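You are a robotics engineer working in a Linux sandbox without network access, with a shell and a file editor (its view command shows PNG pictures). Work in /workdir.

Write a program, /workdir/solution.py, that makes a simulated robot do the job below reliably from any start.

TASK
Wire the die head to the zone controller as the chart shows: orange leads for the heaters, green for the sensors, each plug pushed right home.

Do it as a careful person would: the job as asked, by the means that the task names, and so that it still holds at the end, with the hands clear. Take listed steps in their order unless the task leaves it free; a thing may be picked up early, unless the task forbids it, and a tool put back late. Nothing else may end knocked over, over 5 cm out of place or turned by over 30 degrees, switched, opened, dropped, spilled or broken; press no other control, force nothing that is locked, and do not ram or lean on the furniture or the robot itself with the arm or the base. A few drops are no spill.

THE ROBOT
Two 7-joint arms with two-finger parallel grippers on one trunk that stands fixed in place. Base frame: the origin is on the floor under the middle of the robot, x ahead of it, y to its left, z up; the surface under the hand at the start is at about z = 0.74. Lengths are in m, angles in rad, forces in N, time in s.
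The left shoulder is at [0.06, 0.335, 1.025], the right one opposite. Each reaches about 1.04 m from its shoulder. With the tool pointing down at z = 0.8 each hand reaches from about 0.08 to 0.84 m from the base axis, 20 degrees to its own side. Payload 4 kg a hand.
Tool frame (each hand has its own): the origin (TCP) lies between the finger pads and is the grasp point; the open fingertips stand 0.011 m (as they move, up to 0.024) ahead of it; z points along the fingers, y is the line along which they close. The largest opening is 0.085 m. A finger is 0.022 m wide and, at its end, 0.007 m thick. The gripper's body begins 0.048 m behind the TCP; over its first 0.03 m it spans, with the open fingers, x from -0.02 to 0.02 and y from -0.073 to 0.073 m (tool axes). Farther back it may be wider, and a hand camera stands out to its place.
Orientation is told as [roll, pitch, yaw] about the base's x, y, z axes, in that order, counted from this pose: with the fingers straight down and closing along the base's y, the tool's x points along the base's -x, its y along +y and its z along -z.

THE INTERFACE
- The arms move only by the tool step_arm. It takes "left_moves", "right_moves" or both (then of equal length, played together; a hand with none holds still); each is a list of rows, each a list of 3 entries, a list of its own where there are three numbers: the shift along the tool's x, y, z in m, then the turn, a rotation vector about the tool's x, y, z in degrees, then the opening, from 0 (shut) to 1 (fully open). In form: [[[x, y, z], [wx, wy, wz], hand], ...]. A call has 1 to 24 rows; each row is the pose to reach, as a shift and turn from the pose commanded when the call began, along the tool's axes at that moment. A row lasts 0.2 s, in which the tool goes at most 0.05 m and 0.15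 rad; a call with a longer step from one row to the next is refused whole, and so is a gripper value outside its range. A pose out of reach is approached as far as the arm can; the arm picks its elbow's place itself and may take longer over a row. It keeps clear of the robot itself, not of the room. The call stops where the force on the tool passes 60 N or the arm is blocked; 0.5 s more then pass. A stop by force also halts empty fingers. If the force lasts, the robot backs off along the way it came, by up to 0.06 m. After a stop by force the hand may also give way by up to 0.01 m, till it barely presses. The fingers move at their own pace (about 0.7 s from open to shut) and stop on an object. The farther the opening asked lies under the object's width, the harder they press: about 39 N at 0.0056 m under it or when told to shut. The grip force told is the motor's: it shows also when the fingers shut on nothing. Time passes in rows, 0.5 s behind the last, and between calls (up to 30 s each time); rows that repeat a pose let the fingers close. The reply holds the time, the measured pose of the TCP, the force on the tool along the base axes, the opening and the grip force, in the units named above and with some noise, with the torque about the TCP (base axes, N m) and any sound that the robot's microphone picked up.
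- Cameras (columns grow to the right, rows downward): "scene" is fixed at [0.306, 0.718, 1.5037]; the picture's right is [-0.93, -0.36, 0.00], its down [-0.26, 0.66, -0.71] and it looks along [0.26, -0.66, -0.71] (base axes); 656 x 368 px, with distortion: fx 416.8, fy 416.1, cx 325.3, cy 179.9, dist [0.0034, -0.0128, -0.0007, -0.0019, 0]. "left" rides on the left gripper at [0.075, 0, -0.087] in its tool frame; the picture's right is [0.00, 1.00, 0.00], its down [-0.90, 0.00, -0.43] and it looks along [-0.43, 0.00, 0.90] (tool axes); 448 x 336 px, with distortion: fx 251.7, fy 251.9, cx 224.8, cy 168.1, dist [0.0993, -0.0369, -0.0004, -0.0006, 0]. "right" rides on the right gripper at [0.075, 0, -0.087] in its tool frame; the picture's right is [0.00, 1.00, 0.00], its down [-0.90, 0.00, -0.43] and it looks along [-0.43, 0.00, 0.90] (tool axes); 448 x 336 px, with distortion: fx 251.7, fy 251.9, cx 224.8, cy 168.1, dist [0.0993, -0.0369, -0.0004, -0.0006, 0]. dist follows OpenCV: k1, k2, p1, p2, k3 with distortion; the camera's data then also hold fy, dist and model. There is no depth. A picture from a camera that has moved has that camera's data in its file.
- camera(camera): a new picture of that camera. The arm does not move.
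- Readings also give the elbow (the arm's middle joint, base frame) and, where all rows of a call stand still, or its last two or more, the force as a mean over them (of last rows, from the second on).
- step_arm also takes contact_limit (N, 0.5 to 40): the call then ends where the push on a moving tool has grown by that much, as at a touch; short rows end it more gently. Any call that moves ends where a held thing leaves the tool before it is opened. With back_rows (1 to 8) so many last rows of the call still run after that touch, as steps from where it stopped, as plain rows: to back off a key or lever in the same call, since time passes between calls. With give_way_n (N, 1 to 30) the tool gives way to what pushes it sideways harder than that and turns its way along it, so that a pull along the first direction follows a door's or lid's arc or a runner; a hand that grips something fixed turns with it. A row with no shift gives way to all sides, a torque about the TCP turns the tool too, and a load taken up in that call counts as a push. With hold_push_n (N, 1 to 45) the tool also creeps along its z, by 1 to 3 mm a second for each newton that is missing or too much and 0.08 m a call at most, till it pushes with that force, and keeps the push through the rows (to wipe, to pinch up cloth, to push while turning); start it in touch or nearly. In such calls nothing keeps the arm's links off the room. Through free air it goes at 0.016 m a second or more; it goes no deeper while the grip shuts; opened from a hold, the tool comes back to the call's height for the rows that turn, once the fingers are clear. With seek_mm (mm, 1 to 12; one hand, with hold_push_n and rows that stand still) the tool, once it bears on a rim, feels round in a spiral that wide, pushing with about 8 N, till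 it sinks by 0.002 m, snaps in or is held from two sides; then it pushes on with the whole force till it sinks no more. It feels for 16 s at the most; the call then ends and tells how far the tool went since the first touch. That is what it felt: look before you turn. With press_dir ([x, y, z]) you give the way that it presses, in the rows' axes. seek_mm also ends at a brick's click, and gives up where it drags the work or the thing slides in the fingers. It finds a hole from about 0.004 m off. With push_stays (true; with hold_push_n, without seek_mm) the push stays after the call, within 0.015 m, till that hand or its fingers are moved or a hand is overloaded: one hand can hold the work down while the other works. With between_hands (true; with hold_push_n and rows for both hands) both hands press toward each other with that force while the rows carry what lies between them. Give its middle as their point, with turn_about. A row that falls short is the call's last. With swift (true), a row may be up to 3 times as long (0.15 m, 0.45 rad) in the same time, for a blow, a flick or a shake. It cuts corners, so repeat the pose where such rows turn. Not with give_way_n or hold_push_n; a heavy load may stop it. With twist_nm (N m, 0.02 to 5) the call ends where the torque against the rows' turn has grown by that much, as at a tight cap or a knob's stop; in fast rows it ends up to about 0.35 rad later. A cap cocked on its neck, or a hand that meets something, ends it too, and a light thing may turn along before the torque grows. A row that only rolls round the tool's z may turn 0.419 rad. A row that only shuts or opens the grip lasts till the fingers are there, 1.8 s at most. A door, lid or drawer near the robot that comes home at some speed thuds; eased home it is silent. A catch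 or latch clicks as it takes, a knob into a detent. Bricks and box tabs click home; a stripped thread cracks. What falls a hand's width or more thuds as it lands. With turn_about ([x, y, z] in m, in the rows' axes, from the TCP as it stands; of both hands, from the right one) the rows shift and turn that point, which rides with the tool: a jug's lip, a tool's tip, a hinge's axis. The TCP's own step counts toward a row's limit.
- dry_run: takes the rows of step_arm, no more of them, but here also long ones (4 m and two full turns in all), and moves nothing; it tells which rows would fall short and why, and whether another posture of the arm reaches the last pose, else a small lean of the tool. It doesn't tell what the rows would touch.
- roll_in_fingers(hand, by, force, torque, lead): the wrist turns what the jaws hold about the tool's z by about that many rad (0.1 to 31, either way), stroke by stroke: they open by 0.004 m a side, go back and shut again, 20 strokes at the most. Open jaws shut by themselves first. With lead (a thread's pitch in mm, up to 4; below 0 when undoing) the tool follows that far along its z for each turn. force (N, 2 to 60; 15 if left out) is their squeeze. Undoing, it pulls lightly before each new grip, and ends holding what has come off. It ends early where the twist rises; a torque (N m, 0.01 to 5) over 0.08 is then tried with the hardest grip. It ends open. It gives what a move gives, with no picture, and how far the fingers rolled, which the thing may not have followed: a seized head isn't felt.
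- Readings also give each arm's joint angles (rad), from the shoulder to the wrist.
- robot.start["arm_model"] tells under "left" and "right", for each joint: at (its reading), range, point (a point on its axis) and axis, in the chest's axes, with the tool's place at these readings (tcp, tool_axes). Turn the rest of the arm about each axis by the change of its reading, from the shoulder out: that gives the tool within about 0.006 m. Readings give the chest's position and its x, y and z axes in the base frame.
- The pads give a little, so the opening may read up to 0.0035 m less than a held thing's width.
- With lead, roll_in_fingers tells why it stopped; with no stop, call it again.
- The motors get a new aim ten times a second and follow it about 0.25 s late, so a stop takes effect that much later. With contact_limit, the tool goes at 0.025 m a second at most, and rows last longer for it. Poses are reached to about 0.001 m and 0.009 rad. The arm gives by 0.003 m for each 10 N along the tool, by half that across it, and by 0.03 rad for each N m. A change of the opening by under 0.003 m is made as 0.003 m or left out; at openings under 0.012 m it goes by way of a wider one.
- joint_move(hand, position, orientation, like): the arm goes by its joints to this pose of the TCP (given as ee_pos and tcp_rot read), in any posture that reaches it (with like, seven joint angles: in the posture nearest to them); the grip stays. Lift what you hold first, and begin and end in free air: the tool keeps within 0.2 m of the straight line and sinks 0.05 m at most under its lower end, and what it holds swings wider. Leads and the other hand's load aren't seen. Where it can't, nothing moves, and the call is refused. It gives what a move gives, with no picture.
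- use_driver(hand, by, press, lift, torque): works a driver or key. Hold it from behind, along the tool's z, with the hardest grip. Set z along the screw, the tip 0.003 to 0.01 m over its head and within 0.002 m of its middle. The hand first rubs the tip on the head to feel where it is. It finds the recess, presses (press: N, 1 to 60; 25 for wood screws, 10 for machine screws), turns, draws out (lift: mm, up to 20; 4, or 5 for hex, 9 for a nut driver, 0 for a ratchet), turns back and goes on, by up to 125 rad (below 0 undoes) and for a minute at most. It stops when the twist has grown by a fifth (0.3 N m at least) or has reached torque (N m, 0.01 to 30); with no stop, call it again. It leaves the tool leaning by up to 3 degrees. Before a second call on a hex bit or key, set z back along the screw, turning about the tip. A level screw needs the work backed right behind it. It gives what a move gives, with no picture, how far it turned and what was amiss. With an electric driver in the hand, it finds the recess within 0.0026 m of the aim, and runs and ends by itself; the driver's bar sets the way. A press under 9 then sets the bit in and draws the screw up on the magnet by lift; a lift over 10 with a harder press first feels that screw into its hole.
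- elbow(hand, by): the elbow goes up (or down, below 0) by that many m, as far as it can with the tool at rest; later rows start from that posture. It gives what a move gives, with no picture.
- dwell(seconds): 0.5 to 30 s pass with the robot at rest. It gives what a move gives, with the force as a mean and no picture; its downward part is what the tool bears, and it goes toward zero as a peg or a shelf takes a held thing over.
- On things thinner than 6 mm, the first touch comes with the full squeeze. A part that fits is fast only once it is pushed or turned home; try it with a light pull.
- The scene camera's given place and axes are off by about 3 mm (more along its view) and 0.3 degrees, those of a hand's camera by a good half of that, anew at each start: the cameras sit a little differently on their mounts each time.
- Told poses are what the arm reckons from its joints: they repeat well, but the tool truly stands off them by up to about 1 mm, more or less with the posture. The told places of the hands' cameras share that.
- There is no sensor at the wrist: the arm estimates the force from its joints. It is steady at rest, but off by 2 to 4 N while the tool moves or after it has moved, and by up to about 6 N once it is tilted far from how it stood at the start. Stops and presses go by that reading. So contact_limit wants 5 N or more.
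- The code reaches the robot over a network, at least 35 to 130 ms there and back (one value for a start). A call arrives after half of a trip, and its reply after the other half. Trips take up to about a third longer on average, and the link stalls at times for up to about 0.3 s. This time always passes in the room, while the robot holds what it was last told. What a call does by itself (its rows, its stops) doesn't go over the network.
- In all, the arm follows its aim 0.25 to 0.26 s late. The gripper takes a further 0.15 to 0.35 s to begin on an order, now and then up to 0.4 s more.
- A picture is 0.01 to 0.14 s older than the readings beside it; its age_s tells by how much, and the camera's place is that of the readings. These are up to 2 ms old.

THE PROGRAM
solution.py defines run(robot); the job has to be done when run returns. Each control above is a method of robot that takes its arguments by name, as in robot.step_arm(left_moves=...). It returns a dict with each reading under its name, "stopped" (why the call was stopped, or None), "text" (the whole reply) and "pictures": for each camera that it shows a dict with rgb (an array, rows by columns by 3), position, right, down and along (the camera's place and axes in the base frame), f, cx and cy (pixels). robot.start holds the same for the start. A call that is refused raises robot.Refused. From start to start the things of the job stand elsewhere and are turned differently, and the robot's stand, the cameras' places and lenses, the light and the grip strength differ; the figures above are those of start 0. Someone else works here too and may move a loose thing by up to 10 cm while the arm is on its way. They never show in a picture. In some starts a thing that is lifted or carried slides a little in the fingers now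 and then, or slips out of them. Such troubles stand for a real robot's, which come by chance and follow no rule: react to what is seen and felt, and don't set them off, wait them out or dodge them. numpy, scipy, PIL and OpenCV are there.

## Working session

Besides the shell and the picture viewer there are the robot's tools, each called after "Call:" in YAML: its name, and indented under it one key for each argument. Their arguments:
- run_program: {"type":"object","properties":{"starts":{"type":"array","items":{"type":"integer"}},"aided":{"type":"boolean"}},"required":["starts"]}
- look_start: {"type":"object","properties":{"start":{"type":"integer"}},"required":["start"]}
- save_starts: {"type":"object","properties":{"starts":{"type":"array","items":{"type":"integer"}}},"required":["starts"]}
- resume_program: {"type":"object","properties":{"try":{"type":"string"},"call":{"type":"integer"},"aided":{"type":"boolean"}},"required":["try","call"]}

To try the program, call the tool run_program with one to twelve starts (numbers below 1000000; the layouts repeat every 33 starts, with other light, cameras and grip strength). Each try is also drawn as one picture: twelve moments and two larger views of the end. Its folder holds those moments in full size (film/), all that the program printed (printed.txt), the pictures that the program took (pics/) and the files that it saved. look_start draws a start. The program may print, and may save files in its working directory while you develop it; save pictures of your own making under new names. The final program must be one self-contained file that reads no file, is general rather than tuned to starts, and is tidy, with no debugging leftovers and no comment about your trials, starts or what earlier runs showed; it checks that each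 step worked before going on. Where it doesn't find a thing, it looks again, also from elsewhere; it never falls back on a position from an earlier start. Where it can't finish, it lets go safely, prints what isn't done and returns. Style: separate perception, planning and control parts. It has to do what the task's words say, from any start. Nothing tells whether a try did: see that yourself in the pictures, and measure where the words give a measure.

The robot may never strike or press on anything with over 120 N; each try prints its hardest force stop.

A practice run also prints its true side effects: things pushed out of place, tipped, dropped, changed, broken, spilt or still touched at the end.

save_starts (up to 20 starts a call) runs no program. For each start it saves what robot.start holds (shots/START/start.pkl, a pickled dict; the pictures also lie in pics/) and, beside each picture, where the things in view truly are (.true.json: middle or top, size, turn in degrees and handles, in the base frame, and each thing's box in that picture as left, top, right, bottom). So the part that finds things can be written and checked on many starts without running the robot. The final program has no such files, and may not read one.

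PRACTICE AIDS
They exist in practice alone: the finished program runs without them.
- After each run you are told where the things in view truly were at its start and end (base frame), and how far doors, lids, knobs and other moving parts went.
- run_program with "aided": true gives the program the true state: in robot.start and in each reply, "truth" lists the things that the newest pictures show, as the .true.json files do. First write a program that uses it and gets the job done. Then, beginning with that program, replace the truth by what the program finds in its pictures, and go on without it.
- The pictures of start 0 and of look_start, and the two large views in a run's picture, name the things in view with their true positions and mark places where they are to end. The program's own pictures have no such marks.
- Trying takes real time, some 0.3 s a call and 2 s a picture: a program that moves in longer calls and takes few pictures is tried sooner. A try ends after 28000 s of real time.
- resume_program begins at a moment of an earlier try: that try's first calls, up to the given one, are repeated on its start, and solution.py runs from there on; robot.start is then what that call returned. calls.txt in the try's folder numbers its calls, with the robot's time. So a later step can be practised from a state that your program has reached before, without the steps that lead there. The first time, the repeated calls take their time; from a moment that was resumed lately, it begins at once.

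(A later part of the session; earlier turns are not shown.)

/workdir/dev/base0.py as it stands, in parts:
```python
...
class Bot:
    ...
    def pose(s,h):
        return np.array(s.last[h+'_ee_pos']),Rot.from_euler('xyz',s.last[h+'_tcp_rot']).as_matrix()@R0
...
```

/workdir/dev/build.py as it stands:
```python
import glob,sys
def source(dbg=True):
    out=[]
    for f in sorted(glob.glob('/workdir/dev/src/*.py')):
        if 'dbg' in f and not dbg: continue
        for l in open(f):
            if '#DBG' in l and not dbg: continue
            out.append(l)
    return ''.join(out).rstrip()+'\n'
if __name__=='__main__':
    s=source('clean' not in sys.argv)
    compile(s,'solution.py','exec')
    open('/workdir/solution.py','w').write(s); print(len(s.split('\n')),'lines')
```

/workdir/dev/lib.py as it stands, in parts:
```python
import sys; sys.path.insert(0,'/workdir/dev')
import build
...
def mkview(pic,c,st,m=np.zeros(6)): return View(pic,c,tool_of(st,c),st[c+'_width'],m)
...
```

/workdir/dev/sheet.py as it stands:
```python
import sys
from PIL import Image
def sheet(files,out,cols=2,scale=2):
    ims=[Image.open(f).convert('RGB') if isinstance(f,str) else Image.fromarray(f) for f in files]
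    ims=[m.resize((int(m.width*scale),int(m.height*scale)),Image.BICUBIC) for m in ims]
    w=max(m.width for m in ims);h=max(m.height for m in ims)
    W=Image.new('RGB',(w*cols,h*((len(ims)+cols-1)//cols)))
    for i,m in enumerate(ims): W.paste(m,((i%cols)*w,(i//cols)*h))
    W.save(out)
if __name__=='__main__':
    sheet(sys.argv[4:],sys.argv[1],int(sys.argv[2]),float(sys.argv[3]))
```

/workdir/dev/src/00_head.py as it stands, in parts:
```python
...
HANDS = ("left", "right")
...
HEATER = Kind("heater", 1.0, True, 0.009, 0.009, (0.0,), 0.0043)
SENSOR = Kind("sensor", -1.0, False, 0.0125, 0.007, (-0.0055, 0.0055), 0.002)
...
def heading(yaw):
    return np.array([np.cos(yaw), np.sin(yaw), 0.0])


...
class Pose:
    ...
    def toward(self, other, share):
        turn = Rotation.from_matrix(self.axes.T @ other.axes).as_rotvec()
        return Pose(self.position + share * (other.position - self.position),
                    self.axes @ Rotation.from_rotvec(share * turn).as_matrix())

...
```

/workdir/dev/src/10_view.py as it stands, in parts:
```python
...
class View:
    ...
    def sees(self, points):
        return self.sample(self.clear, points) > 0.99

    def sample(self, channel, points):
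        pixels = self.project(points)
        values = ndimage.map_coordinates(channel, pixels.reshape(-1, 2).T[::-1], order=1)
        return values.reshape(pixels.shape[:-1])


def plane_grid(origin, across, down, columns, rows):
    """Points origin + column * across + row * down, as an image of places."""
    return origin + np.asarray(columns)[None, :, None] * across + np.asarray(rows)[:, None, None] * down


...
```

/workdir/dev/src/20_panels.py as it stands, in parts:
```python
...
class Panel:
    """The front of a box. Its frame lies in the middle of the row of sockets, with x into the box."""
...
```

```bash
cd /workdir; cut -c1-230 runs/007_start0/dbg.txt
```

```text
[14 #2] posture left [-1.141, 0.141, -0.977, 1.728, -3.018, -1.332, 0.143]
[27 #3] posture right [-1.138, 0.145, -0.977, 1.726, -3.018, -1.333, 0.14]
[33 #7] cal view True
[36 #10] cal view True
[39 #13] cal view True
[41 #16] cal view True
[41 #18] calib 61 0.2289 0.7658 [ 0.6643  0.1112 -0.0003  0.6632 -0.2088 -0.0054  0.7898] [[0.7, 1.3, -2.7, 0.5, 2.0, 0.5], [0.9, 0.9, -0.7, -1.8, 3.0, 1.6]]
[50 #25] survey 0 True [6, 6] [6, 6] [np.float64(0.02), np.float64(0.02), np.float64(0.02), np.float64(0.02), np.float64(0.02), np.float64(0.02), np.float64(0.05), np.float64(0.05), np.float64(0.06), np.float64(0.07), np.float64(0
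[53 #28] survey 1 True [8, 6] [6, 6] [np.float64(0.02), np.float64(0.02), np.float64(0.02), np.float64(0.02), np.float64(0.02), np.float64(0.02), np.float64(0.05), np.float64(0.05), np.float64(0.05), np.float64(0.05), np.float64(0
[53 #28] == plug 3 heater [ 0.5995 -0.0219  0.7483] 2.9019 -> D2 [ 0.6633 -0.1858  0.7898] right 15.0 stretch 0.5475 gap 0.0188
[58 #30] pre True 0.0736 truth-est [ 0.5 -0.8  0.7] yaw -0 tilt 90 [0.225, 0.871, -0.698, 1.499, -2.236, -0.89, -1.199]
[61 #32] down True True [-0.0002 -0.0002 -0.0001] [ 0.2  0.6 -0.2]
[63 #35] shut 0.0179 [ 0.2  0.6 -0.2] truth-est [0.6 0.1 0.7] yaw 1 tilt 90
[67 #37] carried True 0.0179 [-0.2 -0.5 -0.8] truth-est [0.8 0.7 0.7] yaw 1 tilt 90 [-0.105, 0.831, -0.67, 1.695, -2.18, -0.702, -1.077]
[72 #39]   ~ step_arm stopped in row 3 (right hand): it sank and bears again, or is held from two sides; the commanded pose is now the measured one snap
[72 #39] seek 3.8s [ 1.498  -1.0921  0.3191] [-1.6 -0.1 -1. ] snap [0.0092, 0.0004, 0.001]
[74 #42] after truth-est [ 2.5 -1.2  1.2] yaw 0 tilt 88
[78 #46] survey 0 True [5, 6] [5, 6] [np.float64(0.02), np.float64(0.02), np.float64(0.02), np.float64(0.02), np.float64(0.02), np.float64(0.05), np.float64(0.06), np.float64(0.07), np.float64(0.1), np.float64(0.1), np.float64(0.2
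[78 #46] moved 8 [ 0.563  -0.0844  0.7463] [ 0.5762 -0.0977  0.7463] 33.306
[78 #46] == plug 2 heater [0.5873 0.0632 0.7483] 14.038 -> C0 [0.6643 0.2262 0.7898] left 15.0 stretch 0.5311 gap 0.0198
[82 #48] pre True 0.0768 truth-est [-1.4 -1.3  0.7] yaw 0 tilt 90 [0.227, 0.833, -0.658, 1.557, -2.232, -0.916, -1.508]
[85 #50] down True True [ 0.0001 -0.0002 -0.0005] [-0.1  0.6  2. ]
[87 #53] shut 0.0179 [0.  0.7 1.2] truth-est [-1.1 -0.1  0.7] yaw 0 tilt 90
[90 #55] carried True 0.0179 [ 1.  -0.8  2. ] truth-est [-1.3 -0.7  0.8] yaw -0 tilt 90 [-0.22, 0.836, -0.717, 1.719, -2.15, -0.703, -1.021]
[97 #58]   ~ step_arm stopped in row 3 (left hand): it sank and bears again, or is held from two sides; the commanded pose is now the measured one snap
[97 #58] seek 3.9s [ 2.0639 -0.5398  0.0141] [-1.5 -0.4  2.9] snap [0.0093, -0.0001, 0.0009]
[99 #61] after truth-est [ 1.5 -1.2  1.2] yaw 0 tilt 88
[102 #65] survey 0 True [4, 5] [4, 6] [np.float64(0.02), np.float64(0.02), np.float64(0.02), np.float64(0.02), np.float64(0.06), np.float64(0.08), np.float64(0.08), np.float64(0.09), np.float64(0.09)]
[105 #68] survey 1 True [5, 5] [4, 6] [np.float64(0.02), np.float64(0.02), np.float64(0.03), np.float64(0.02), np.float64(0.05), np.float64(0.06), np.float64(0.07), np.float64(0.08), np.float64(0.08), np.float64(0.45)]
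[108 #71] survey 2 True [5, 6] [4, 6] [np.float64(0.02), np.float64(0.02), np.float64(0.02), np.float64(0.03), np.float64(0.04), np.float64(0.05), np.float64(0.05), np.float64(0.08), np.float64(0.08), np.float64(0.41), np.float64(
[108 #71] moved 8 [ 0.5762 -0.0977  0.7463] [ 0.6257 -0.1329  0.7463] -33.7643
[108 #71] == plug 9 sensor [ 0.5456 -0.1648  0.7463] -32.5232 -> D1 [ 0.6636 -0.1398  0.7898] right 15.0 stretch 0.5437 gap 0.0284
[114 #73] pre True 0.0896 truth-est [ 1.9 -0.5  0.7] yaw -1 tilt 90 [0.126, 0.716, -0.599, 1.777, -2.258, -0.846, -1.792]
[117 #75] down True True [-0.0002  0.0005 -0.0004] [-0.6  0.2 -0.3]
[119 #78] shut 0.0252 [-0.6  0.2 -0.2] truth-est [0.9 0.7 0.7] yaw 1 tilt 90
[122 #80] carried True 0.0248 [-0.4  0.9 -0.7] truth-est [0.9 0.1 0.7] yaw 0 tilt 90 [-0.028, 0.871, -0.717, 1.632, -2.145, -0.778, -1.162]
[129 #83]   ~ step_arm stopped in row 3 (right hand): it sank and bears again, or is held from two sides; the commanded pose is now the measured one snap
[129 #83] seek 3.8s [ 1.0065 -1.3641  0.2864] [-2.6 -0.1 -0.8] snap [0.0105, -0.0003, 0.0017]
[132 #86] after truth-est [ 2.2 -1.2  0.2] yaw -1 tilt 90
[135 #90] survey 0 True [4, 5] [4, 5] [np.float64(0.02), np.float64(0.02), np.float64(0.02), np.float64(0.02), np.float64(0.07), np.float64(0.07), np.float64(0.08), np.float64(0.08), np.float64(0.42)]
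[135 #90] moved 6 [0.6169 0.2123 0.7463] [0.6214 0.2063 0.7518] -149.7876
[135 #90] == plug 8 sensor [ 0.6251 -0.1329  0.7463] -31.2667 -> C3 [0.6643 0.0882 0.7898] left 28.0 stretch 0.5756 gap 0.0112
[139 #92] pre True 0.1549 truth-est [-0.3 -1.2  0.7] yaw -1 tilt 90 [0.344, 0.956, -0.731, 1.475, -1.906, -0.677, -1.08]
[142 #94] down True True [ 0.0005 -0.0004 -0.    ] [ 0.1 -0.3  3.5]
[144 #97] shut 0.0252 [ 0.2 -0.9  3.4] truth-est [ 4.7 -1.1  0.7] yaw -1 tilt 90
[148 #99] carried True 0.0252 [ 1.3 -1.3  3.2] truth-est [ 4.4 -0.7  0.6] yaw -2 tilt 90 [0.223, 0.794, -0.504, 1.799, -1.759, -0.59, -1.712]
[154 #102]   ~ step_arm stopped in row 3 (left hand): it sank and bears again, or is held from two sides; the commanded pose is now the measured one snap
[154 #102] seek 3.5s [-3.0998 -0.8038  0.4324] [ 1.6 -1.3  1.7] snap [0.0098, -0.001, 0.0009]
[157 #105] after truth-est [ 1.5 -1.2  0.2] yaw 1 tilt 90
[160 #109] survey 0 True [4, 4] [4, 4] [np.float64(0.02), np.float64(0.02), np.float64(0.02), np.float64(0.02), np.float64(0.04), np.float64(0.08), np.float64(0.08), np.float64(0.41)]
[160 #109] == plug 5 heater [ 0.6006 -0.2994  0.7483] 15.3508 -> D4 [ 0.6628 -0.2778  0.7898] right 15.0 stretch 0.5099 gap 0.0071
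[163 #111] pre True 0.0694 truth-est [ 0.4 -1.5  0.7] yaw -0 tilt 90 [-0.525, 0.771, -0.838, 1.827, -2.239, -0.651, -0.522]
[167 #113] down True True [0.0002 0.0007 0.    ] [-0.4  0.9 -0.4]
[169 #116] shut 0.0179 [-0.5  1.  -0.4] truth-est [ 1.  -0.2  0.7] yaw -0 tilt 90
[172 #118] carried True 0.0179 [-0.5  1.  -0.5] truth-est [ 0.1 -0.3  0.6] yaw 0 tilt 90 [-0.309, 0.805, -0.672, 1.759, -2.201, -0.634, -0.895]
[178 #121]   ~ step_arm stopped in row 3 (right hand): it sank and bears again, or is held from two sides; the commanded pose is now the measured one snap
[178 #121] seek 3.8s [ 2.2867 -0.9823  0.4641] [-1.   1.2 -1. ] snap [0.0097, 0.0002, 0.0012]
[180 #124] after truth-est [ 3.  -1.2  1.2] yaw 0 tilt 88
[184 #128] survey 0 True [3, 4] [3, 4] [np.float64(0.02), np.float64(0.02), np.float64(0.02), np.float64(0.05), np.float64(0.07), np.float64(0.08), np.float64(0.39)]
[184 #128] == plug 4 heater [ 0.5789 -0.2149  0.7483] 12.7939 -> C4 [0.6643 0.0422 0.7898] right 28.0 stretch 0.5756 gap 0.03
[187 #130] pre True 0.1195 truth-est [ 0.2 -0.9  0.7] yaw -1 tilt 90 [-0.288, 0.646, -0.695, 2.18, -1.346, -0.394, -1.686]
[190 #132] down True True [-0.0005  0.0005  0.0003] [-0.5  1.2 -0.4]
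[192 #135] shut 0.0179 [-1.   1.2 -1.1] truth-est [ 0.4 -0.6  0.6] yaw -1 tilt 90
[196 #137] carried True 0.0179 [-0.5  0.3 -0.8] truth-est [0.8 0.3 0.7] yaw 1 tilt 91 [0.391, 0.972, -0.67, 1.491, -1.819, -0.874, -1.674]
[205 #140]   ~ step_arm stopped in row 3 (right hand): it sank and bears again, or is held from two sides; the commanded pose is now the measured one None
[205 #140] seek 6.2s [-3.8028 -1.4022  1.0604] [-1.3  1.4 -2.2] None [0.009, -0.0017, 0.0029]
[208 #143] after truth-est [-3.5 -2.2  0.2] yaw 2 tilt 90
[212 #147] survey 0 True [2, 4] [2, 4] [np.float64(0.02), np.float64(0.02), np.float64(0.05), np.float64(0.08), np.float64(0.11), np.float64(0.37)]
[212 #147] == plug 6 sensor [0.6193 0.2081 0.7463] 179.5949 -> C1 [0.6643 0.1802 0.7898] left 15.0 stretch 0.6626 gap -0.0117
[214 #150] survey 0 True [2, 4] [2, 4] [np.float64(0.02), np.float64(0.02), np.float64(0.06), np.float64(0.1), np.float64(0.1), np.float64(0.33)]
[214 #150] == plug 11 sensor [ 0.614  -0.4338  0.7463] 22.4243 -> D5 [ 0.6626 -0.3238  0.7898] right 15.0 stretch 0.5064 gap 0.03
[217 #152] pre True 0.0749 truth-est [156.2 251.1  43.7] yaw -28 tilt 90 [-0.913, 0.967, -1.091, 1.689, -2.154, -0.846, -0.103]
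[220 #154] down True True [0.0001 0.     0.0001] [-0.8  1.1  0.5]
[222 #157] shut 0.0248 [-0.4  0.4  0.5] truth-est [157.4 250.1  43.7] yaw -28 tilt 90
[225 #159] carried True 0.0248 [-0.2  0.8 -1.2] truth-est [ 41.5 183.6  -0.3] yaw -3 tilt 90 [-0.492, 0.855, -0.829, 1.772, -2.075, -0.705, -0.901]
[233 #162]   ~ step_arm stopped in row 3 (right hand): it sank and bears again, or is held from two sides; the commanded pose is now the measured one None
[233 #162] seek 5.3s [-1.9947 -0.8     0.5584] [-0.9  0.3 -2.3] None [0.0068, 0.0002, 0.0018]
[236 #165] after truth-est [  2.2 183.8   0.2] yaw -3 tilt 90
[239 #169] survey 0 True [2, 3] [2, 3] [np.float64(0.02), np.float64(0.03), np.float64(0.07), np.float64(0.1), np.float64(0.32)]
[239 #169] moved 10 [ 0.5792 -0.355   0.7463] [ 0.5868 -0.3504  0.7463] -24.9061
[239 #169] == plug 10 sensor [ 0.5868 -0.3504  0.7463] -24.9061 -> C5 [ 0.6643 -0.0038  0.7898] right 28.0 stretch 0.546 gap 0.0266
[243 #171] pre True 0.1566 truth-est [-20.2 220.9  43.7] yaw 19 tilt 90 [0.049, 0.557, -0.159, 2.136, -1.669, -0.351, -2.002]
[246 #173] down True True [ 0.0007 -0.0002  0.0029] [-1.1  0.9  1.1]
[248 #176] shut 0.0252 [-0.9  2.5  4.2] truth-est [-20.7 219.7  43.7] yaw 19 tilt 90
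[253 #178] carried True 0.0252 [-0.1  0.9 -0.9] truth-est [44.3 91.4  3.4] yaw 1 tilt 90 [0.393, 0.864, -0.506, 1.618, -1.894, -0.71, -1.653]
[266 #181]   ~ step_arm stopped in row 3 (right hand): it sank and bears again, or is held from two sides; the commanded pose is now the measured one None
[266 #181] seek 10.9s [-12.3972  -0.2142   0.4097] [-1.3  0.3 -1.9] None [0.0042, -0.0002, 0.0018]
[267 #183] FAILED truth-est [40.4 91.   0.3] yaw 1 tilt 90
[272 #187] after truth-est [ 1.5 90.8  0.2] yaw 1 tilt 90
[276 #191] survey 0 True [2, 3] [2, 3] [np.float64(0.02), np.float64(0.02), np.float64(0.04), np.float64(0.22), np.float64(0.4)]
[276 #191] == plug 10 sensor [ 0.563  -0.0046  0.7463] 3.0005 -> C5 [ 0.6643 -0.0038  0.7898] right 28.0 stretch 0.546 gap 0.03
[279 #193] pre True 0.4286 truth-est [94.4 86.  43.7] yaw -5 tilt 90 [0.546, 0.703, -0.37, 1.843, -1.925, -0.6, -1.772]
[283 #195] down True True [ 0.0006 -0.0001  0.0002] [-0.8  0.8 -1.1]
[285 #198] shut 0.0256 [-0.7 -0.1  2.4] truth-est [94.3 85.7 43.7] yaw -5 tilt 90
[287 #200] carried True 0.0256 [-0.3  1.5 -1.2] truth-est [41.3 91.1  2.3] yaw 1 tilt 90 [0.476, 0.834, -0.356, 1.618, -1.998, -0.618, -1.602]
[301 #203]   ~ step_arm stopped in row 3 (right hand): it sank and bears again, or is held from two sides; the commanded pose is now the measured one snap
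[301 #203] seek 11.8s [ 0.5594 -0.8403 -1.5106] [-1.5  0.7 -1.9] snap [0.0123, -0.0024, 0.0009]
[304 #206] after truth-est [ 1.5 90.8  0.2] yaw 1 tilt 90
[308 #210] survey 0 True [2, 2] [2, 2] [np.float64(0.02), np.float64(0.02), np.float64(0.06), np.float64(0.42)]
[308 #210] == plug 0 heater [0.6691 0.4011 0.7483] -16.2167 -> C2 [0.6643 0.1342 0.7898] left 15.0 stretch 0.5463 gap 0.03
[311 #212] pre True 0.0791 truth-est [ 0.  -0.9  0.7] yaw -1 tilt 90 [-0.684, 0.927, -0.894, 1.545, -2.302, -0.805, -0.157]
[315 #214] down True True [ 0.0007 -0.0001  0.0007] [ 1.8 -0.8  3.2]
[317 #217] shut 0.0179 [ 1.8 -0.7  3. ] truth-est [ 0.  -0.9  0.7] yaw 0 tilt 90
[321 #219] carried True 0.0179 [ 1.  -0.3  3.7] truth-est [-1.1 -0.5  0.5] yaw -0 tilt 90 [0.026, 0.843, -0.62, 1.62, -2.244, -0.726, -1.091]
[328 #222]   ~ step_arm stopped in row 3 (left hand): it sank and bears again, or is held from two sides; the commanded pose is now the measured one snap
[328 #222] seek 4.1s [ 1.8815 -0.3703  0.2363] [-1.1 -0.9  1.9] snap [0.0097, -0.0003, 0.0008]
[330 #225] after truth-est [ 1.5 -1.2  0.2] yaw 0 tilt 89
[334 #229] survey 0 True [1, 2] [1, 2] [np.float64(0.02), np.float64(0.22), np.float64(0.4)]
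[334 #229] == plug 1 heater [0.6376 0.3144 0.7483] 32.1825 -> D0 [ 0.6638 -0.0938  0.7898] left 28.0 stretch 0.6097 gap 0.0079
[337 #231] pre True 0.125 truth-est [-1.1 -0.5  0.7] yaw 0 tilt 90 [0.133, 0.661, -0.208, 1.892, -2.009, -0.541, -1.822]
[340 #233] down True True [ 0.0004 -0.     -0.0001] [ 3.2 -1.3  3. ]
[342 #236] shut 0.0179 [ 3.3 -1.3  2.9] truth-est [-1.1 -0.3  0.7] yaw 0 tilt 90
[347 #238] carried True 0.0179 [-0.4 -0.9  2.6] truth-est [-0.8 -0.6  0.8] yaw 0 tilt 91 [0.592, 0.969, -0.443, 1.333, -2.073, -0.813, -1.531]
[353 #241]   ~ step_arm stopped in row 3 (left hand): it sank and bears again, or is held from two sides; the commanded pose is now the measured one snap
[353 #241] seek 4.0s [ 2.8285 -0.9632 -0.6246] [-0.6 -0.8  1.9] snap [0.0091, -0.0003, 0.0009]
[356 #244] after truth-est [ 2.  -1.2  0.2] yaw 0 tilt 90
[360 #248] survey 0 True [0, 2] [0, 2] [np.float64(0.38), np.float64(0.43)]
[360 #248] moved 7 [0.6137 0.12   0.7518] [0.6151 0.1258 0.7463] -5.6881
```

View /workdir/runs/007_start0/film.png

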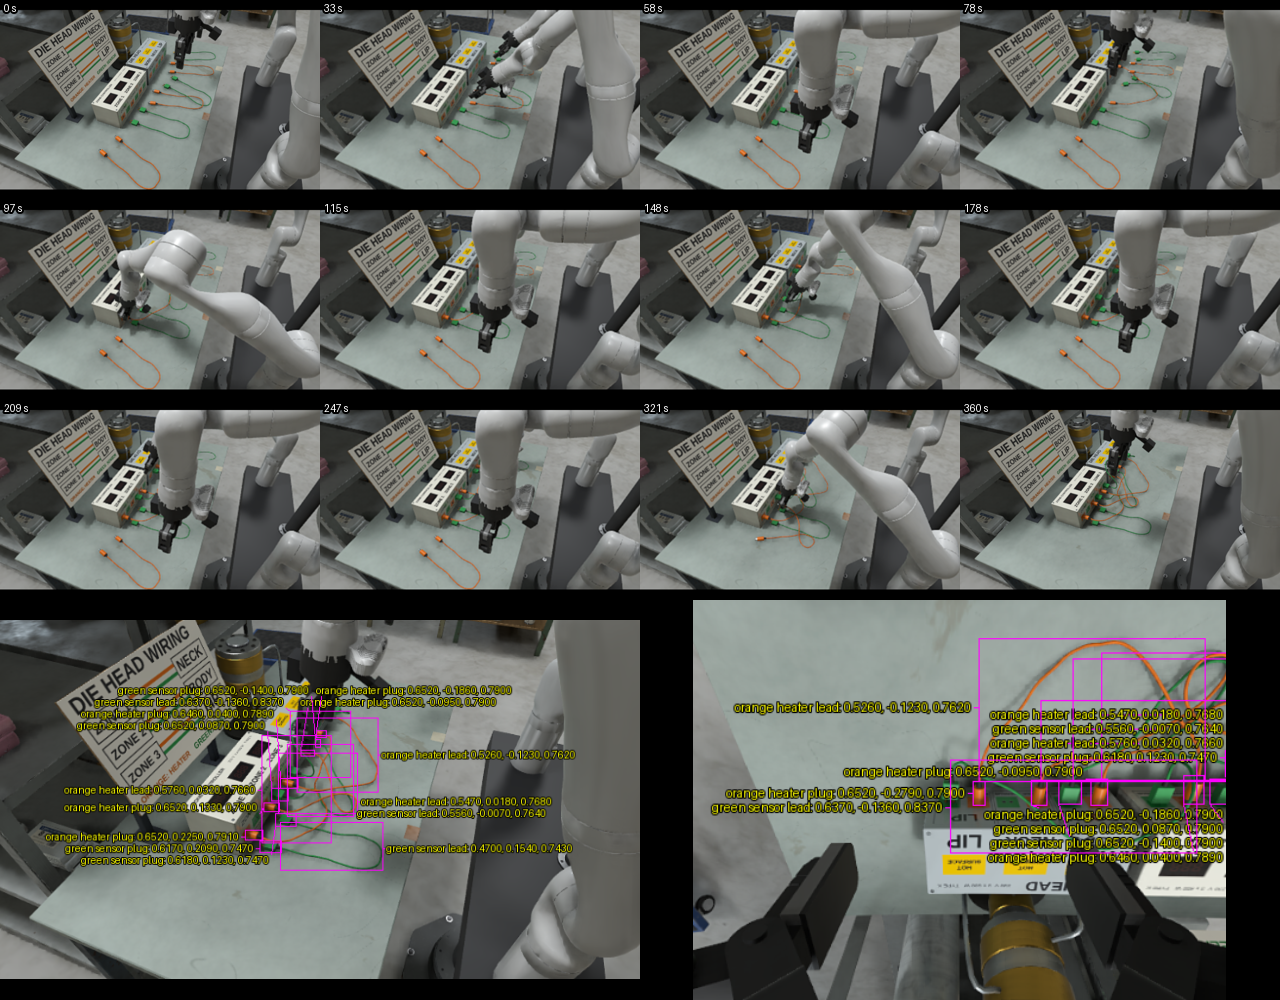

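```bash
cd /workdir; cat >> dev/lib.py <<'E'
from PIL import Image
def unplain(x):
    if isinstance(x,tuple) and x and isinstance(x[0],str) and x[0]=='pose': return Pose(x[1],x[2])
    if isinstance(x,str) and x in('heater','sensor'): return HEATER if x=='heater' else SENSOR
    if isinstance(x,(list,tuple)): return [unplain(y) for y in x]
    if isinstance(x,dict): return {k:unplain(y) for k,y in x.items()}
    return x
class Run:
    def __init__(s,name):
        s.dir='/workdir/runs/'+name; d=pickle.load(open(s.dir+'/log.pkl','rb'))
        s.log=d['log']; s.notes=[(n,t,unplain(pickle.loads(b))) for n,t,b in d['notes']]
        s.state={}; st=None; s.reply={}
        for n,name,kw,e in s.log:
            if 'left_ee_pos' in e: st=e
            s.state[n]=st; s.reply[n]=e
        c=s.tagged('calib'); s.mounts=c[0][1][0] if c else dict.fromkeys(HANDS,np.zeros(6))
        s.panels=[Panel(p) for p in c[0][1][1]] if c else None
        s.cams=[n for n,name,kw,e in s.log if name=='camera']
    def tagged(s,tag): return [(n,d) for n,t,d in s.notes if t==tag]
    def rgb(s,n):
        c=list(s.reply[n]['pictures'])[0]
        return np.array(Image.open('%s/pics/%03d_%s.png'%(s.dir,n,c)).convert('RGB'))
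    def view(s,n):
        (c,p),=s.reply[n]['pictures'].items()
        return mkview(dict(p,rgb=s.rgb(n)),c,s.state[n],s.mounts[c])
    def truth(s,n): return s.reply[n]['truth']
def mosaic(views,mid,step=0.0015,z=0.745,x0=-0.38,x1=0.1,yw=0.56):
    g=plane_grid(np.r_[mid[:2],z],-heading(np.pi/2),-heading(0),np.arange(-yw,yw,step),np.arange(-x1,-x0,step))
    best=np.full(g.shape[:2],9.);out=np.zeros(g.shape,np.uint8)
    for v in views:
        d=np.linalg.norm(g-v.pose.position,axis=-1)+9*(~v.sees(g))
        im=np.dstack([v.sample(v.rgb[...,k],g) for k in range(3)])
        out[d<best]=im[d<best]; best=np.minimum(best,d)
    return out
E
cat > /tmp/mos.py <<'E'
import sys; sys.path.insert(0,'/workdir/dev')
from lib import *
R=Run(sys.argv[1]); mid=R.panels[0].pose.toward(R.panels[1].pose,.5).position
ims=[]
for n,d in R.tagged('survey'):
    if d[0]==0:
        im=mosaic([R.view(n-1),R.view(n)],mid,0.0019,x0=-0.3,x1=0.06,yw=0.5); cv2.putText(im,str(n),(3,14),0,.5,(255,255,0)); ims.append(im)
sheet(ims,'/workdir/v/a.png',3,1)
E
python3 /tmp/mos.py 007_start0
```

```text
Traceback (most recent call last):
  File "/tmp/mos.py", line 7, in <module>
    im=mosaic([R.view(n-1),R.view(n)],mid,0.0019,x0=-0.3,x1=0.06,yw=0.5); cv2.putText(im,str(n),(3,14),0,.5,(255,255,0)); ims.append(im)
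               ~~~~~~^^^^^
  File "/workdir/dev/lib.py", line 57, in view
    return mkview(dict(p,rgb=s.rgb(n)),c,s.state[n],s.mounts[c])
                             ~~~~~^^^
  File "/workdir/dev/lib.py", line 54, in rgb
    return np.array(Image.open('%s/pics/%03d_%s.png'%(s.dir,n,c)).convert('RGB'))
                    ~~~~~~~~~~^^^^^^^^^^^^^^^^^^^^^^^^^^^^^^^^^^^
FileNotFoundError: [Errno 2] No such file or directory: '/workdir/runs/007_start0/pics/024_left.png'
```

View /workdir/v/a.png

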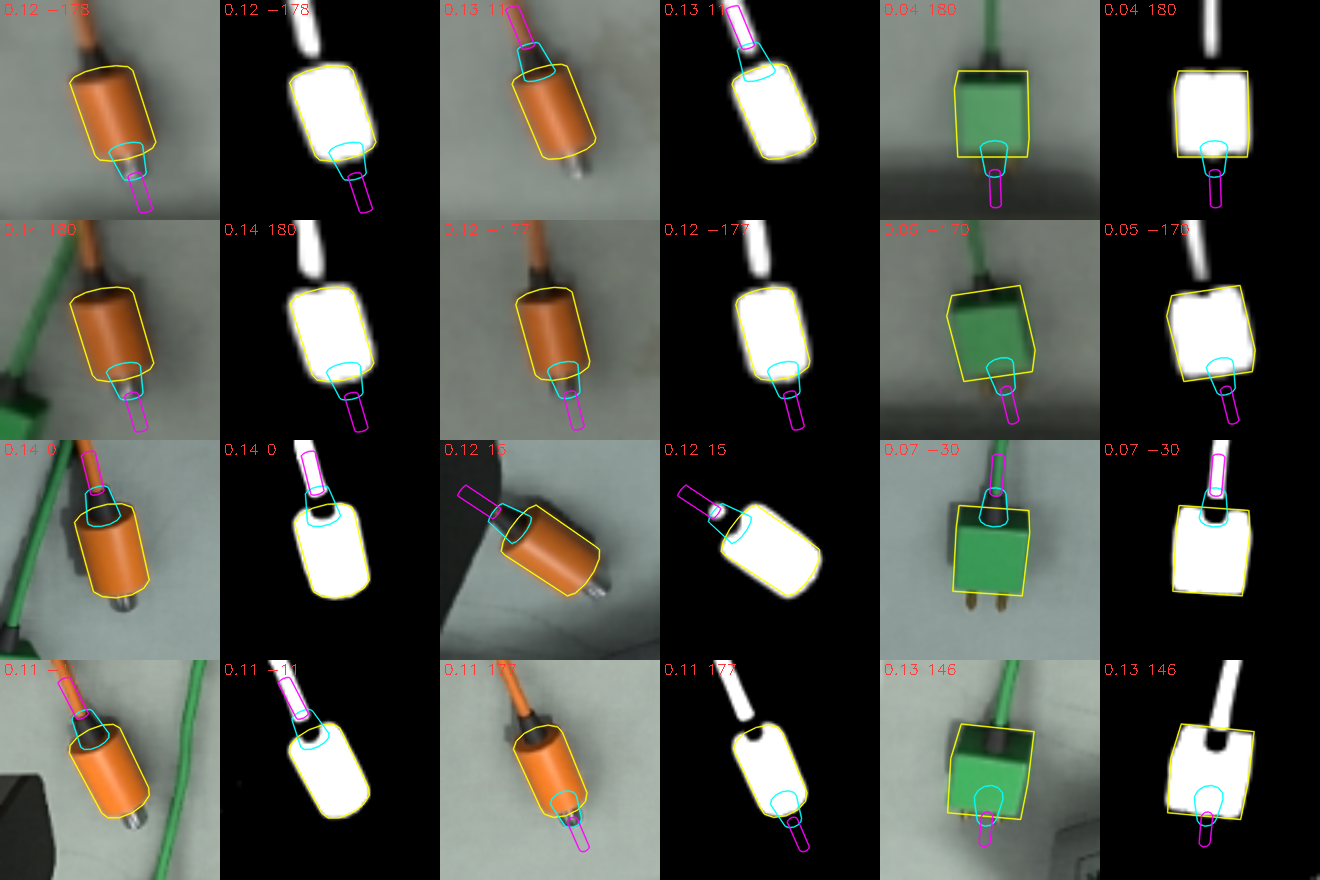

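```bash
cd /workdir; ls runs/007_start0/pics | grep png | tr '\n' ' '; grep camera runs/007_start0/calls.txt | awk '{printf $1" "}'; du -sh runs/007_start0
```

```text
000_left.png 000_right.png 000_scene.png 007_left.png 008_right.png 011_left.png 012_right.png 014_left.png 015_right.png 018_left.png 019_right.png 021_left.png 022_right.png 025_left.png 027_left.png 030_left.png 031_right.png 033_left.png 034_right.png 037_right.png 043_right.png 045_right.png 051_right.png 055_left.png 056_right.png 058_left.png 064_left.png 067_left.png 074_left.png 078_left.png 079_right.png 081_left.png 082_right.png 085_left.png 086_right.png 088_right.png 094_right.png 097_right.png 104_right.png 107_left.png 108_right.png 111_left.png 116_left.png 119_left.png 126_left.png 129_left.png 130_right.png 132_right.png 138_right.png 140_right.png 147_right.png 150_left.png 151_right.png 153_right.png 159_right.png 161_right.png 168_right.png 172_left.png 173_right.png 175_left.png 176_right.png 178_right.png 184_right.png 186_right.png 193_right.png 196_left.png 197_right.png 199_right.png 205_right.png 207_right.png 213_right.png 217_right.png 220_left.png 221_right.png 223_right.png 229_right.png 231_right.png 238_right.png 241_left.png 242_right.png 244_left.png 249_left.png 252_left.png 258_left.png 261_left.png 262_right.png 264_left.png 270_left.png 272_left.png 278_left.png 282_left.png 283_right.png 5 6 8 9 11 12 14 15 17 18 20 22 24 25 27 28 30 35 37 42 45 46 48 53 55 61 64 65 67 68 70 71 73 78 80 86 89 90 92 97 99 105 108 109 111 116 118 124 127 128 130 135 137 143 146 147 149 150 152 157 159 165 168 169 171 176 178 183 187 190 191 193 198 200 206 209 210 212 217 219 225 228 229 231 236 238 244 247 248 22M	runs/007_start0
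```

```bash
cd /workdir; python3 - <<'E'
s=open('dev/lib.py').read()
s=s.replace("""        c=list(s.reply[n]['pictures'])[0]
        return np.array(Image.open('%s/pics/%03d_%s.png'%(s.dir,n,c)).convert('RGB'))""","""        import glob
        fs=sorted((f for f in glob.glob(s.dir+'/pics/*.png') if not f.split('/')[-1].startswith('000_')),key=lambda f:int(f.split('/')[-1].split('_')[0]))
        assert len(fs)==len(s.cams)
        return np.array(Image.open(fs[s.cams.index(n)]).convert('RGB'))""")
open('dev/lib.py','w').write(s)
E
python3 /tmp/mos.py 007_start0
```

```text
(no output)
```

View /workdir/v/a.png

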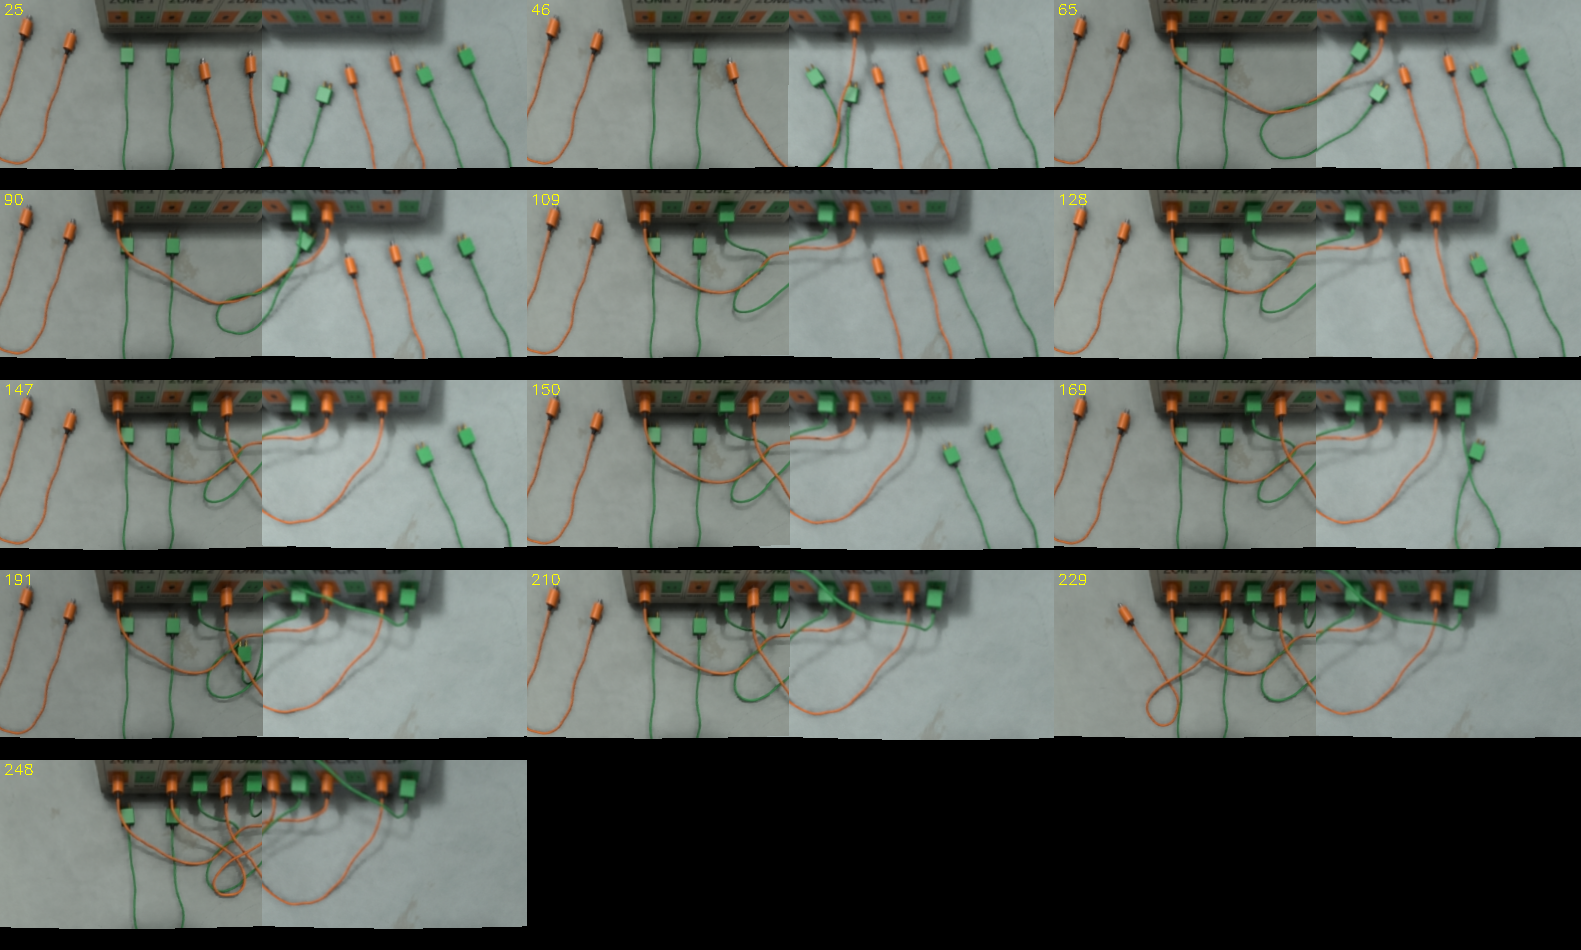

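```bash
cd /workdir; for s in 1 10 13; do echo "--- $s"; grep -v -e survey -e "cal view" -e "sank and" -e " down True True" runs/007_start$s/dbg.txt | sed -e 's/\[-\?[0-9.]*, .*\]$//' | cut -c1-150 | grep -e == -e seek -e FAIL -e "~" -e False -e calib -e moved -e gone -e carried | sed -e 's/  */ /g'; done
```

```text
--- 1
[41 #18] calib 61 0.4254 1.6955 [ 0.6626 0.2082 -0.0002 0.6643 -0.1121 0.0044 0.7908] [
[52 #28] == plug 9 sensor [0.4773 0.0258 0.7473] 4.8984 -> D3 [ 0.6644 -0.1351 0.7908] right 15.0 stretch 0.5459 gap 0.03
[66 #37] carried True 0.0253 [ 0. -0.8 -0.9] truth-est [ 0.3 0.3 -0.3] yaw -0 tilt 90 
[71 #39] seek 4.1s [ 2.0082 2.0033 -0.3193] [-1.7 -0.4 -1.7] snap 
[77 #46] moved 2 [0.5778 0.1141 0.7493] [0.5594 0.0999 0.7493] 61.4641
[77 #46] == plug 8 sensor [0.4717 0.1156 0.7473] 41.3497 -> C1 [0.6626 0.2772 0.7908] left 15.0 stretch 0.5097 gap 0.03
[80 #48] pre False 0.0669 truth-est [ 3.7 -0.3 -0.3] yaw -1 tilt 90 
 ~~~~~~~~~~~~~~^^
 ~~~~~~~~~~~~^^^^^^^
 ~~~~~~~~~^^^^^^^^^^^^^^^^^^^^^^^^^^^^^^^^^^^^^^^^^^^^^^^^^^^^^^^^^^^^^^^^^^^^^^^^^^^^^^^^^^^^^^^
 ~~~~~~~~~~~~~~~~~~~^^^^^^^^^^^^^^^^^^^^
 ~~~~~~~~~~~~^^
Refused: row 1 steps farther than a row can; nothing moved
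--- 10
[50 #18] calib 60 0.7017 7.4355 [ 0.7134 0.1096 0.0007 0.7126 -0.2101 -0.0041 0.7903] [
[62 #28] == plug 3 heater [ 0.6031 -0.0361 0.7488] -0.4603 -> D2 [ 0.7127 -0.1871 0.7903] right 15.0 stretch 0.5754 gap 0.0127
[74 #37] carried True 0.0181 [0. 1.6 1.3] truth-est [ 0.5 -0.3 0.7] yaw -1 tilt 90 
[80 #40] seek 3.7s [2.6362 0.7088 0.0623] [-1.2 0.4 1.3] snap 
[86 #47] == plug 2 heater [0.6047 0.0516 0.7488] 0.9408 -> C0 [0.7134 0.2246 0.7903] left 15.0 stretch 0.5675 gap 0.03
[99 #56] carried True 0.0181 [ 1.1 2. -0.6] truth-est [-0. 0.4 -0.2] yaw -1 tilt 91 
[105 #59] seek 4.0s [ 2.5058 -0.0423 -0.0596] [-1.1 0.2 0.6] snap 
[110 #66] == plug 9 sensor [ 0.5966 -0.1597 0.7468] -30.3566 -> D1 [ 0.7129 -0.1411 0.7903] right 15.0 stretch 0.5889 gap 0.03
[122 #75] carried True 0.0252 [ 0.9 1.8 -0.4] truth-est [ 1.5 -1.1 0.1] yaw -1 tilt 90 
[128 #78] seek 3.5s [-2.0928 0.7254 0.3712] [-0.8 0.9 -1. ] None 
[137 #88] == plug 8 sensor [ 0.6401 -0.0821 0.7468] -45.6698 -> C3 [0.7135 0.0866 0.7903] left 28.0 stretch 0.5573 gap 0.0281
[151 #97] carried True 0.0248 [ 2.3 0.8 -0.6] truth-est [1.1 0.7 0.1] yaw -0 tilt 90 
[157 #100] seek 3.6s [-1.0539 -0.4318 0.405 ] [-0.5 0. -1.8] None 
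[168 #113] == plug 6 sensor [0.6561 0.2028 0.7523] 3.5432 -> C1 [0.7134 0.1786 0.7903] left 28.0 stretch 0.552 gap 0.0232
[179 #122] carried True 0.0252 [ 1.2 -0.2 0.2] truth-est [1.3 0.6 0.3] yaw 0 tilt 90 
[185 #125] seek 3.6s [ 0.8303 -0.2113 0.5051] [-2.1 0.9 -0.7] snap 
[191 #132] == plug 7 sensor [0.6716 0.113 0.7468] -176.3404 -> D3 [ 0.7125 -0.2331 0.7903] left 15.0 stretch 0.7943 gap -0.0119
[192 #135] == plug 5 heater [ 0.6685 -0.3492 0.7488] 12.7079 -> D4 [ 0.7123 -0.2791 0.7903] right 15.0 stretch 0.5584 gap 0.0133
[203 #144] carried True 0.0181 [2. 1.5 0.2] truth-est [ 0.3 -0.4 -0.3] yaw -1 tilt 90 
[209 #147] seek 3.8s [2.5611 0.755 0.6162] [-0.8 0. 3.1] snap 
[215 #154] moved 10 [ 0.4975 -0.354 0.7468] [ 0.5124 -0.3351 0.7523] 23.8925
[215 #154] == plug 4 heater [ 0.649 -0.2636 0.7488] 5.1696 -> C4 [0.7135 0.0406 0.7903] right 28.0 stretch 0.6123 gap 0.0279
[227 #163] carried True 0.0181 [-0.3 1.2 1.2] truth-est [ 5.6 -0.9 -0.5] yaw -1 tilt 90 
[234 #166] seek 4.3s [-2.6483 0.8839 -0.9851] [-0.3 2.1 0.7] snap 
[240 #173] moved 10 [ 0.5124 -0.3351 0.7523] [ 0.5231 -0.1652 0.7468] 33.4574
[240 #173] == plug 11 sensor [ 0.5273 -0.4352 0.7468] 1.2628 -> D5 [ 0.7121 -0.3251 0.7903] right 15.0 stretch 0.5553 gap 0.03
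[252 #182] carried True 0.0248 [-0.2 0.8 1.2] truth-est [ 37.7 185. 0.8] yaw -2 tilt 91 
[256 #184] seek 3.3s [0.961 0.5549 0.4942] [-1.8 1.2 0.9] snap 
[262 #191] == plug 10 sensor [ 0.5294 -0.1615 0.7468] 32.3571 -> C5 [ 0.7135 -0.0054 0.7903] right 28.0 stretch 0.5846 gap 0.03
[274 #200] carried True 0.0248 [0.2 0.4 0.6] truth-est [ 0.9 -0.6 -0.1] yaw -0 tilt 90 
[293 #202] seek 17.6s [-3.5807 1.3136 0.1354] [-8.8 -1.6 7.2] None 
[300 #209] == plug 0 heater [0.6029 0.3603 0.7488] 32.1924 -> C2 [0.7134 0.1326 0.7903] left 15.0 stretch 0.5924 gap 0.0267
[312 #218] carried True 0.0178 [ 1.1 0.9 -0.8] truth-est [0.9 0.6 0.4] yaw -0 tilt 91 
[318 #221] seek 3.7s [ 1.771 -0.1088 0.5478] [-1.7 0.2 -1.7] snap 
[326 #231] == plug 1 heater [0.6364 0.2775 0.7488] 51.0893 -> D0 [ 0.7131 -0.0951 0.7903] left 28.0 stretch 0.6464 gap 0.0147
[340 #240] carried True 0.0181 [ 0.9 0.1 -0.8] truth-est [-0.4 1.1 0.6] yaw 1 tilt 90 
[345 #242] seek 3.8s [ 3.1691 -0.6514 -0.2022] [ 0.6 0.8 -0.9] snap 
--- 13
[3 #1] refused it found no way there; nothing moved
[32 #17] calib 56 0.1775 0.7172 [ 0.6661 0.2112 -0.0001 0.6662 -0.1092 -0.0011 0.7922] [
[44 #27] == plug 9 sensor [ 0.5745 -0.0518 0.7487] -17.9325 -> D3 [ 0.6662 -0.1322 0.7922] right 15.0 stretch 0.549 gap 0.03
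[57 #36] carried True 0.0252 [-1.3 -0.6 -1.4] truth-est [-1.3 0.4 -2.4] yaw 0 tilt 90 
[62 #38] seek 3.6s [-3.1292 -1.0697 0.7449] [-0.8 -0.2 -0.5] None 
[68 #45] == plug 8 sensor [0.6086 0.0311 0.7487] -33.0711 -> C1 [0.6661 0.2802 0.7922] left 15.0 stretch 0.5395 gap 0.0068
[80 #54] carried True 0.0252 [ 0.1 1.6 -1.5] truth-est [-0.6 -0.8 -0.7] yaw 0 tilt 90 
[85 #56] seek 3.3s [-2.528 -0.8346 -0.2534] [-0.2 -0.1 -2.4] None 
[91 #63] == plug 3 heater [0.6064 0.0842 0.7507] 15.8032 -> D2 [ 0.6662 -0.0862 0.7922] right 28.0 stretch 0.5439 gap 0.0298
[104 #72] carried True 0.018 [-2.6 1.2 -1.5] truth-est [-3.5 0.5 -1.8] yaw 0 tilt 89 
[109 #74] seek 4.4s [ 5.7934 -1.096 -0.5138] [-2.3 -0.2 -2.4] snap 
[115 #81] == plug 2 heater [0.5792 0.1616 0.7507] 25.8932 -> C0 [0.6661 0.3262 0.7922] left 15.0 stretch 0.5103 gap 0.0162
[127 #90] carried True 0.018 [-0.3 0.6 0.6] truth-est [-2.3 -1.3 -1.8] yaw -0 tilt 90 
[134 #93] seek 4.8s [ 4.8606 -0.9038 0.4128] [ 0. 0.2 -0.5] snap 
[140 #100] == plug 6 sensor [0.5513 0.3007 0.7487] 20.1976 -> C3 [0.6661 0.1882 0.7922] left 15.0 stretch 0.5308 gap 0.03
[152 #109] carried True 0.0252 [-1. -0.7 0.1] truth-est [-1.3 -0.1 -2. ] yaw 0 tilt 91 
[158 #112] seek 3.8s [ 1.8771 -0.748 -0.4607] [-1.7 -0.3 -2.7] snap 
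[164 #119] == plug 7 sensor [0.581 0.2191 0.7487] 34.8092 -> D1 [ 0.6663 -0.0402 0.7922] left 28.0 stretch 0.5753 gap 0.0263
[178 #128] carried False 0.0256 [-0.2 1.7 0.1] truth-est [12.3 -3. 0.7] yaw -7 tilt 90 
[186 #131] seek 5.7s [-12.6317 93.6845 54.785 ] [-2.8 0. 0.9] None 
[186 #133] FAILED truth-est [11.8 -2.9 0.8] yaw -6 tilt 86
[188 #135] ~ step_arm None thud
[193 #141] moved 7 [0.6399 0.0535 0.8469] [0.6491 0.0807 0.7487] -35.0536
[193 #141] == plug 7 sensor [0.6491 0.0807 0.7487] -35.0536 -> D1 [ 0.6663 -0.0402 0.7922] left 28.0 stretch 0.5753 gap -0.0016
[195 #144] == plug 5 heater [ 0.6029 -0.217 0.7507] 2.9533 -> D4 [ 0.6661 -0.1782 0.7922] right 15.0 stretch 0.5338 gap 0.03
[206 #153] carried True 0.018 [-0.7 1.8 -2.4] truth-est [-1.8 0.1 -1.1] yaw 0 tilt 90 
[211 #155] seek 4.1s [ 3.3215 -0.8483 0.31 ] [-1.2 1.6 -2.4] snap 
[217 #162] == plug 4 heater [ 0.5998 -0.1307 0.7507] -0.5799 -> C4 [0.6661 0.1422 0.7922] left 28.0 stretch 0.6003 gap 0.03
[220 #164] pre False 0.4219 truth-est [ 4.3 0.2 -1.7] yaw 13 tilt 90 
 ~~~~~~~~~~~~~~^^
 ~~~~~~~~~~~~^^^^^^^
 ~~~~~~~~~^^^^^^^^^^^^^^^^^^^^^^^^^^^^^^^^^^^^^^^^^^^^^^^^^^^^^^^^^^^^^^^^^^^^^^^^^^^^^^^^^^^^^^^
 ~~~~~~~~~~~~~~~~~~~^^^^^^^^^^^^^^^^^^^^
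 ~~~~~~~~~~~~^^
Refused: row 1 steps farther than a row can; nothing moved
```

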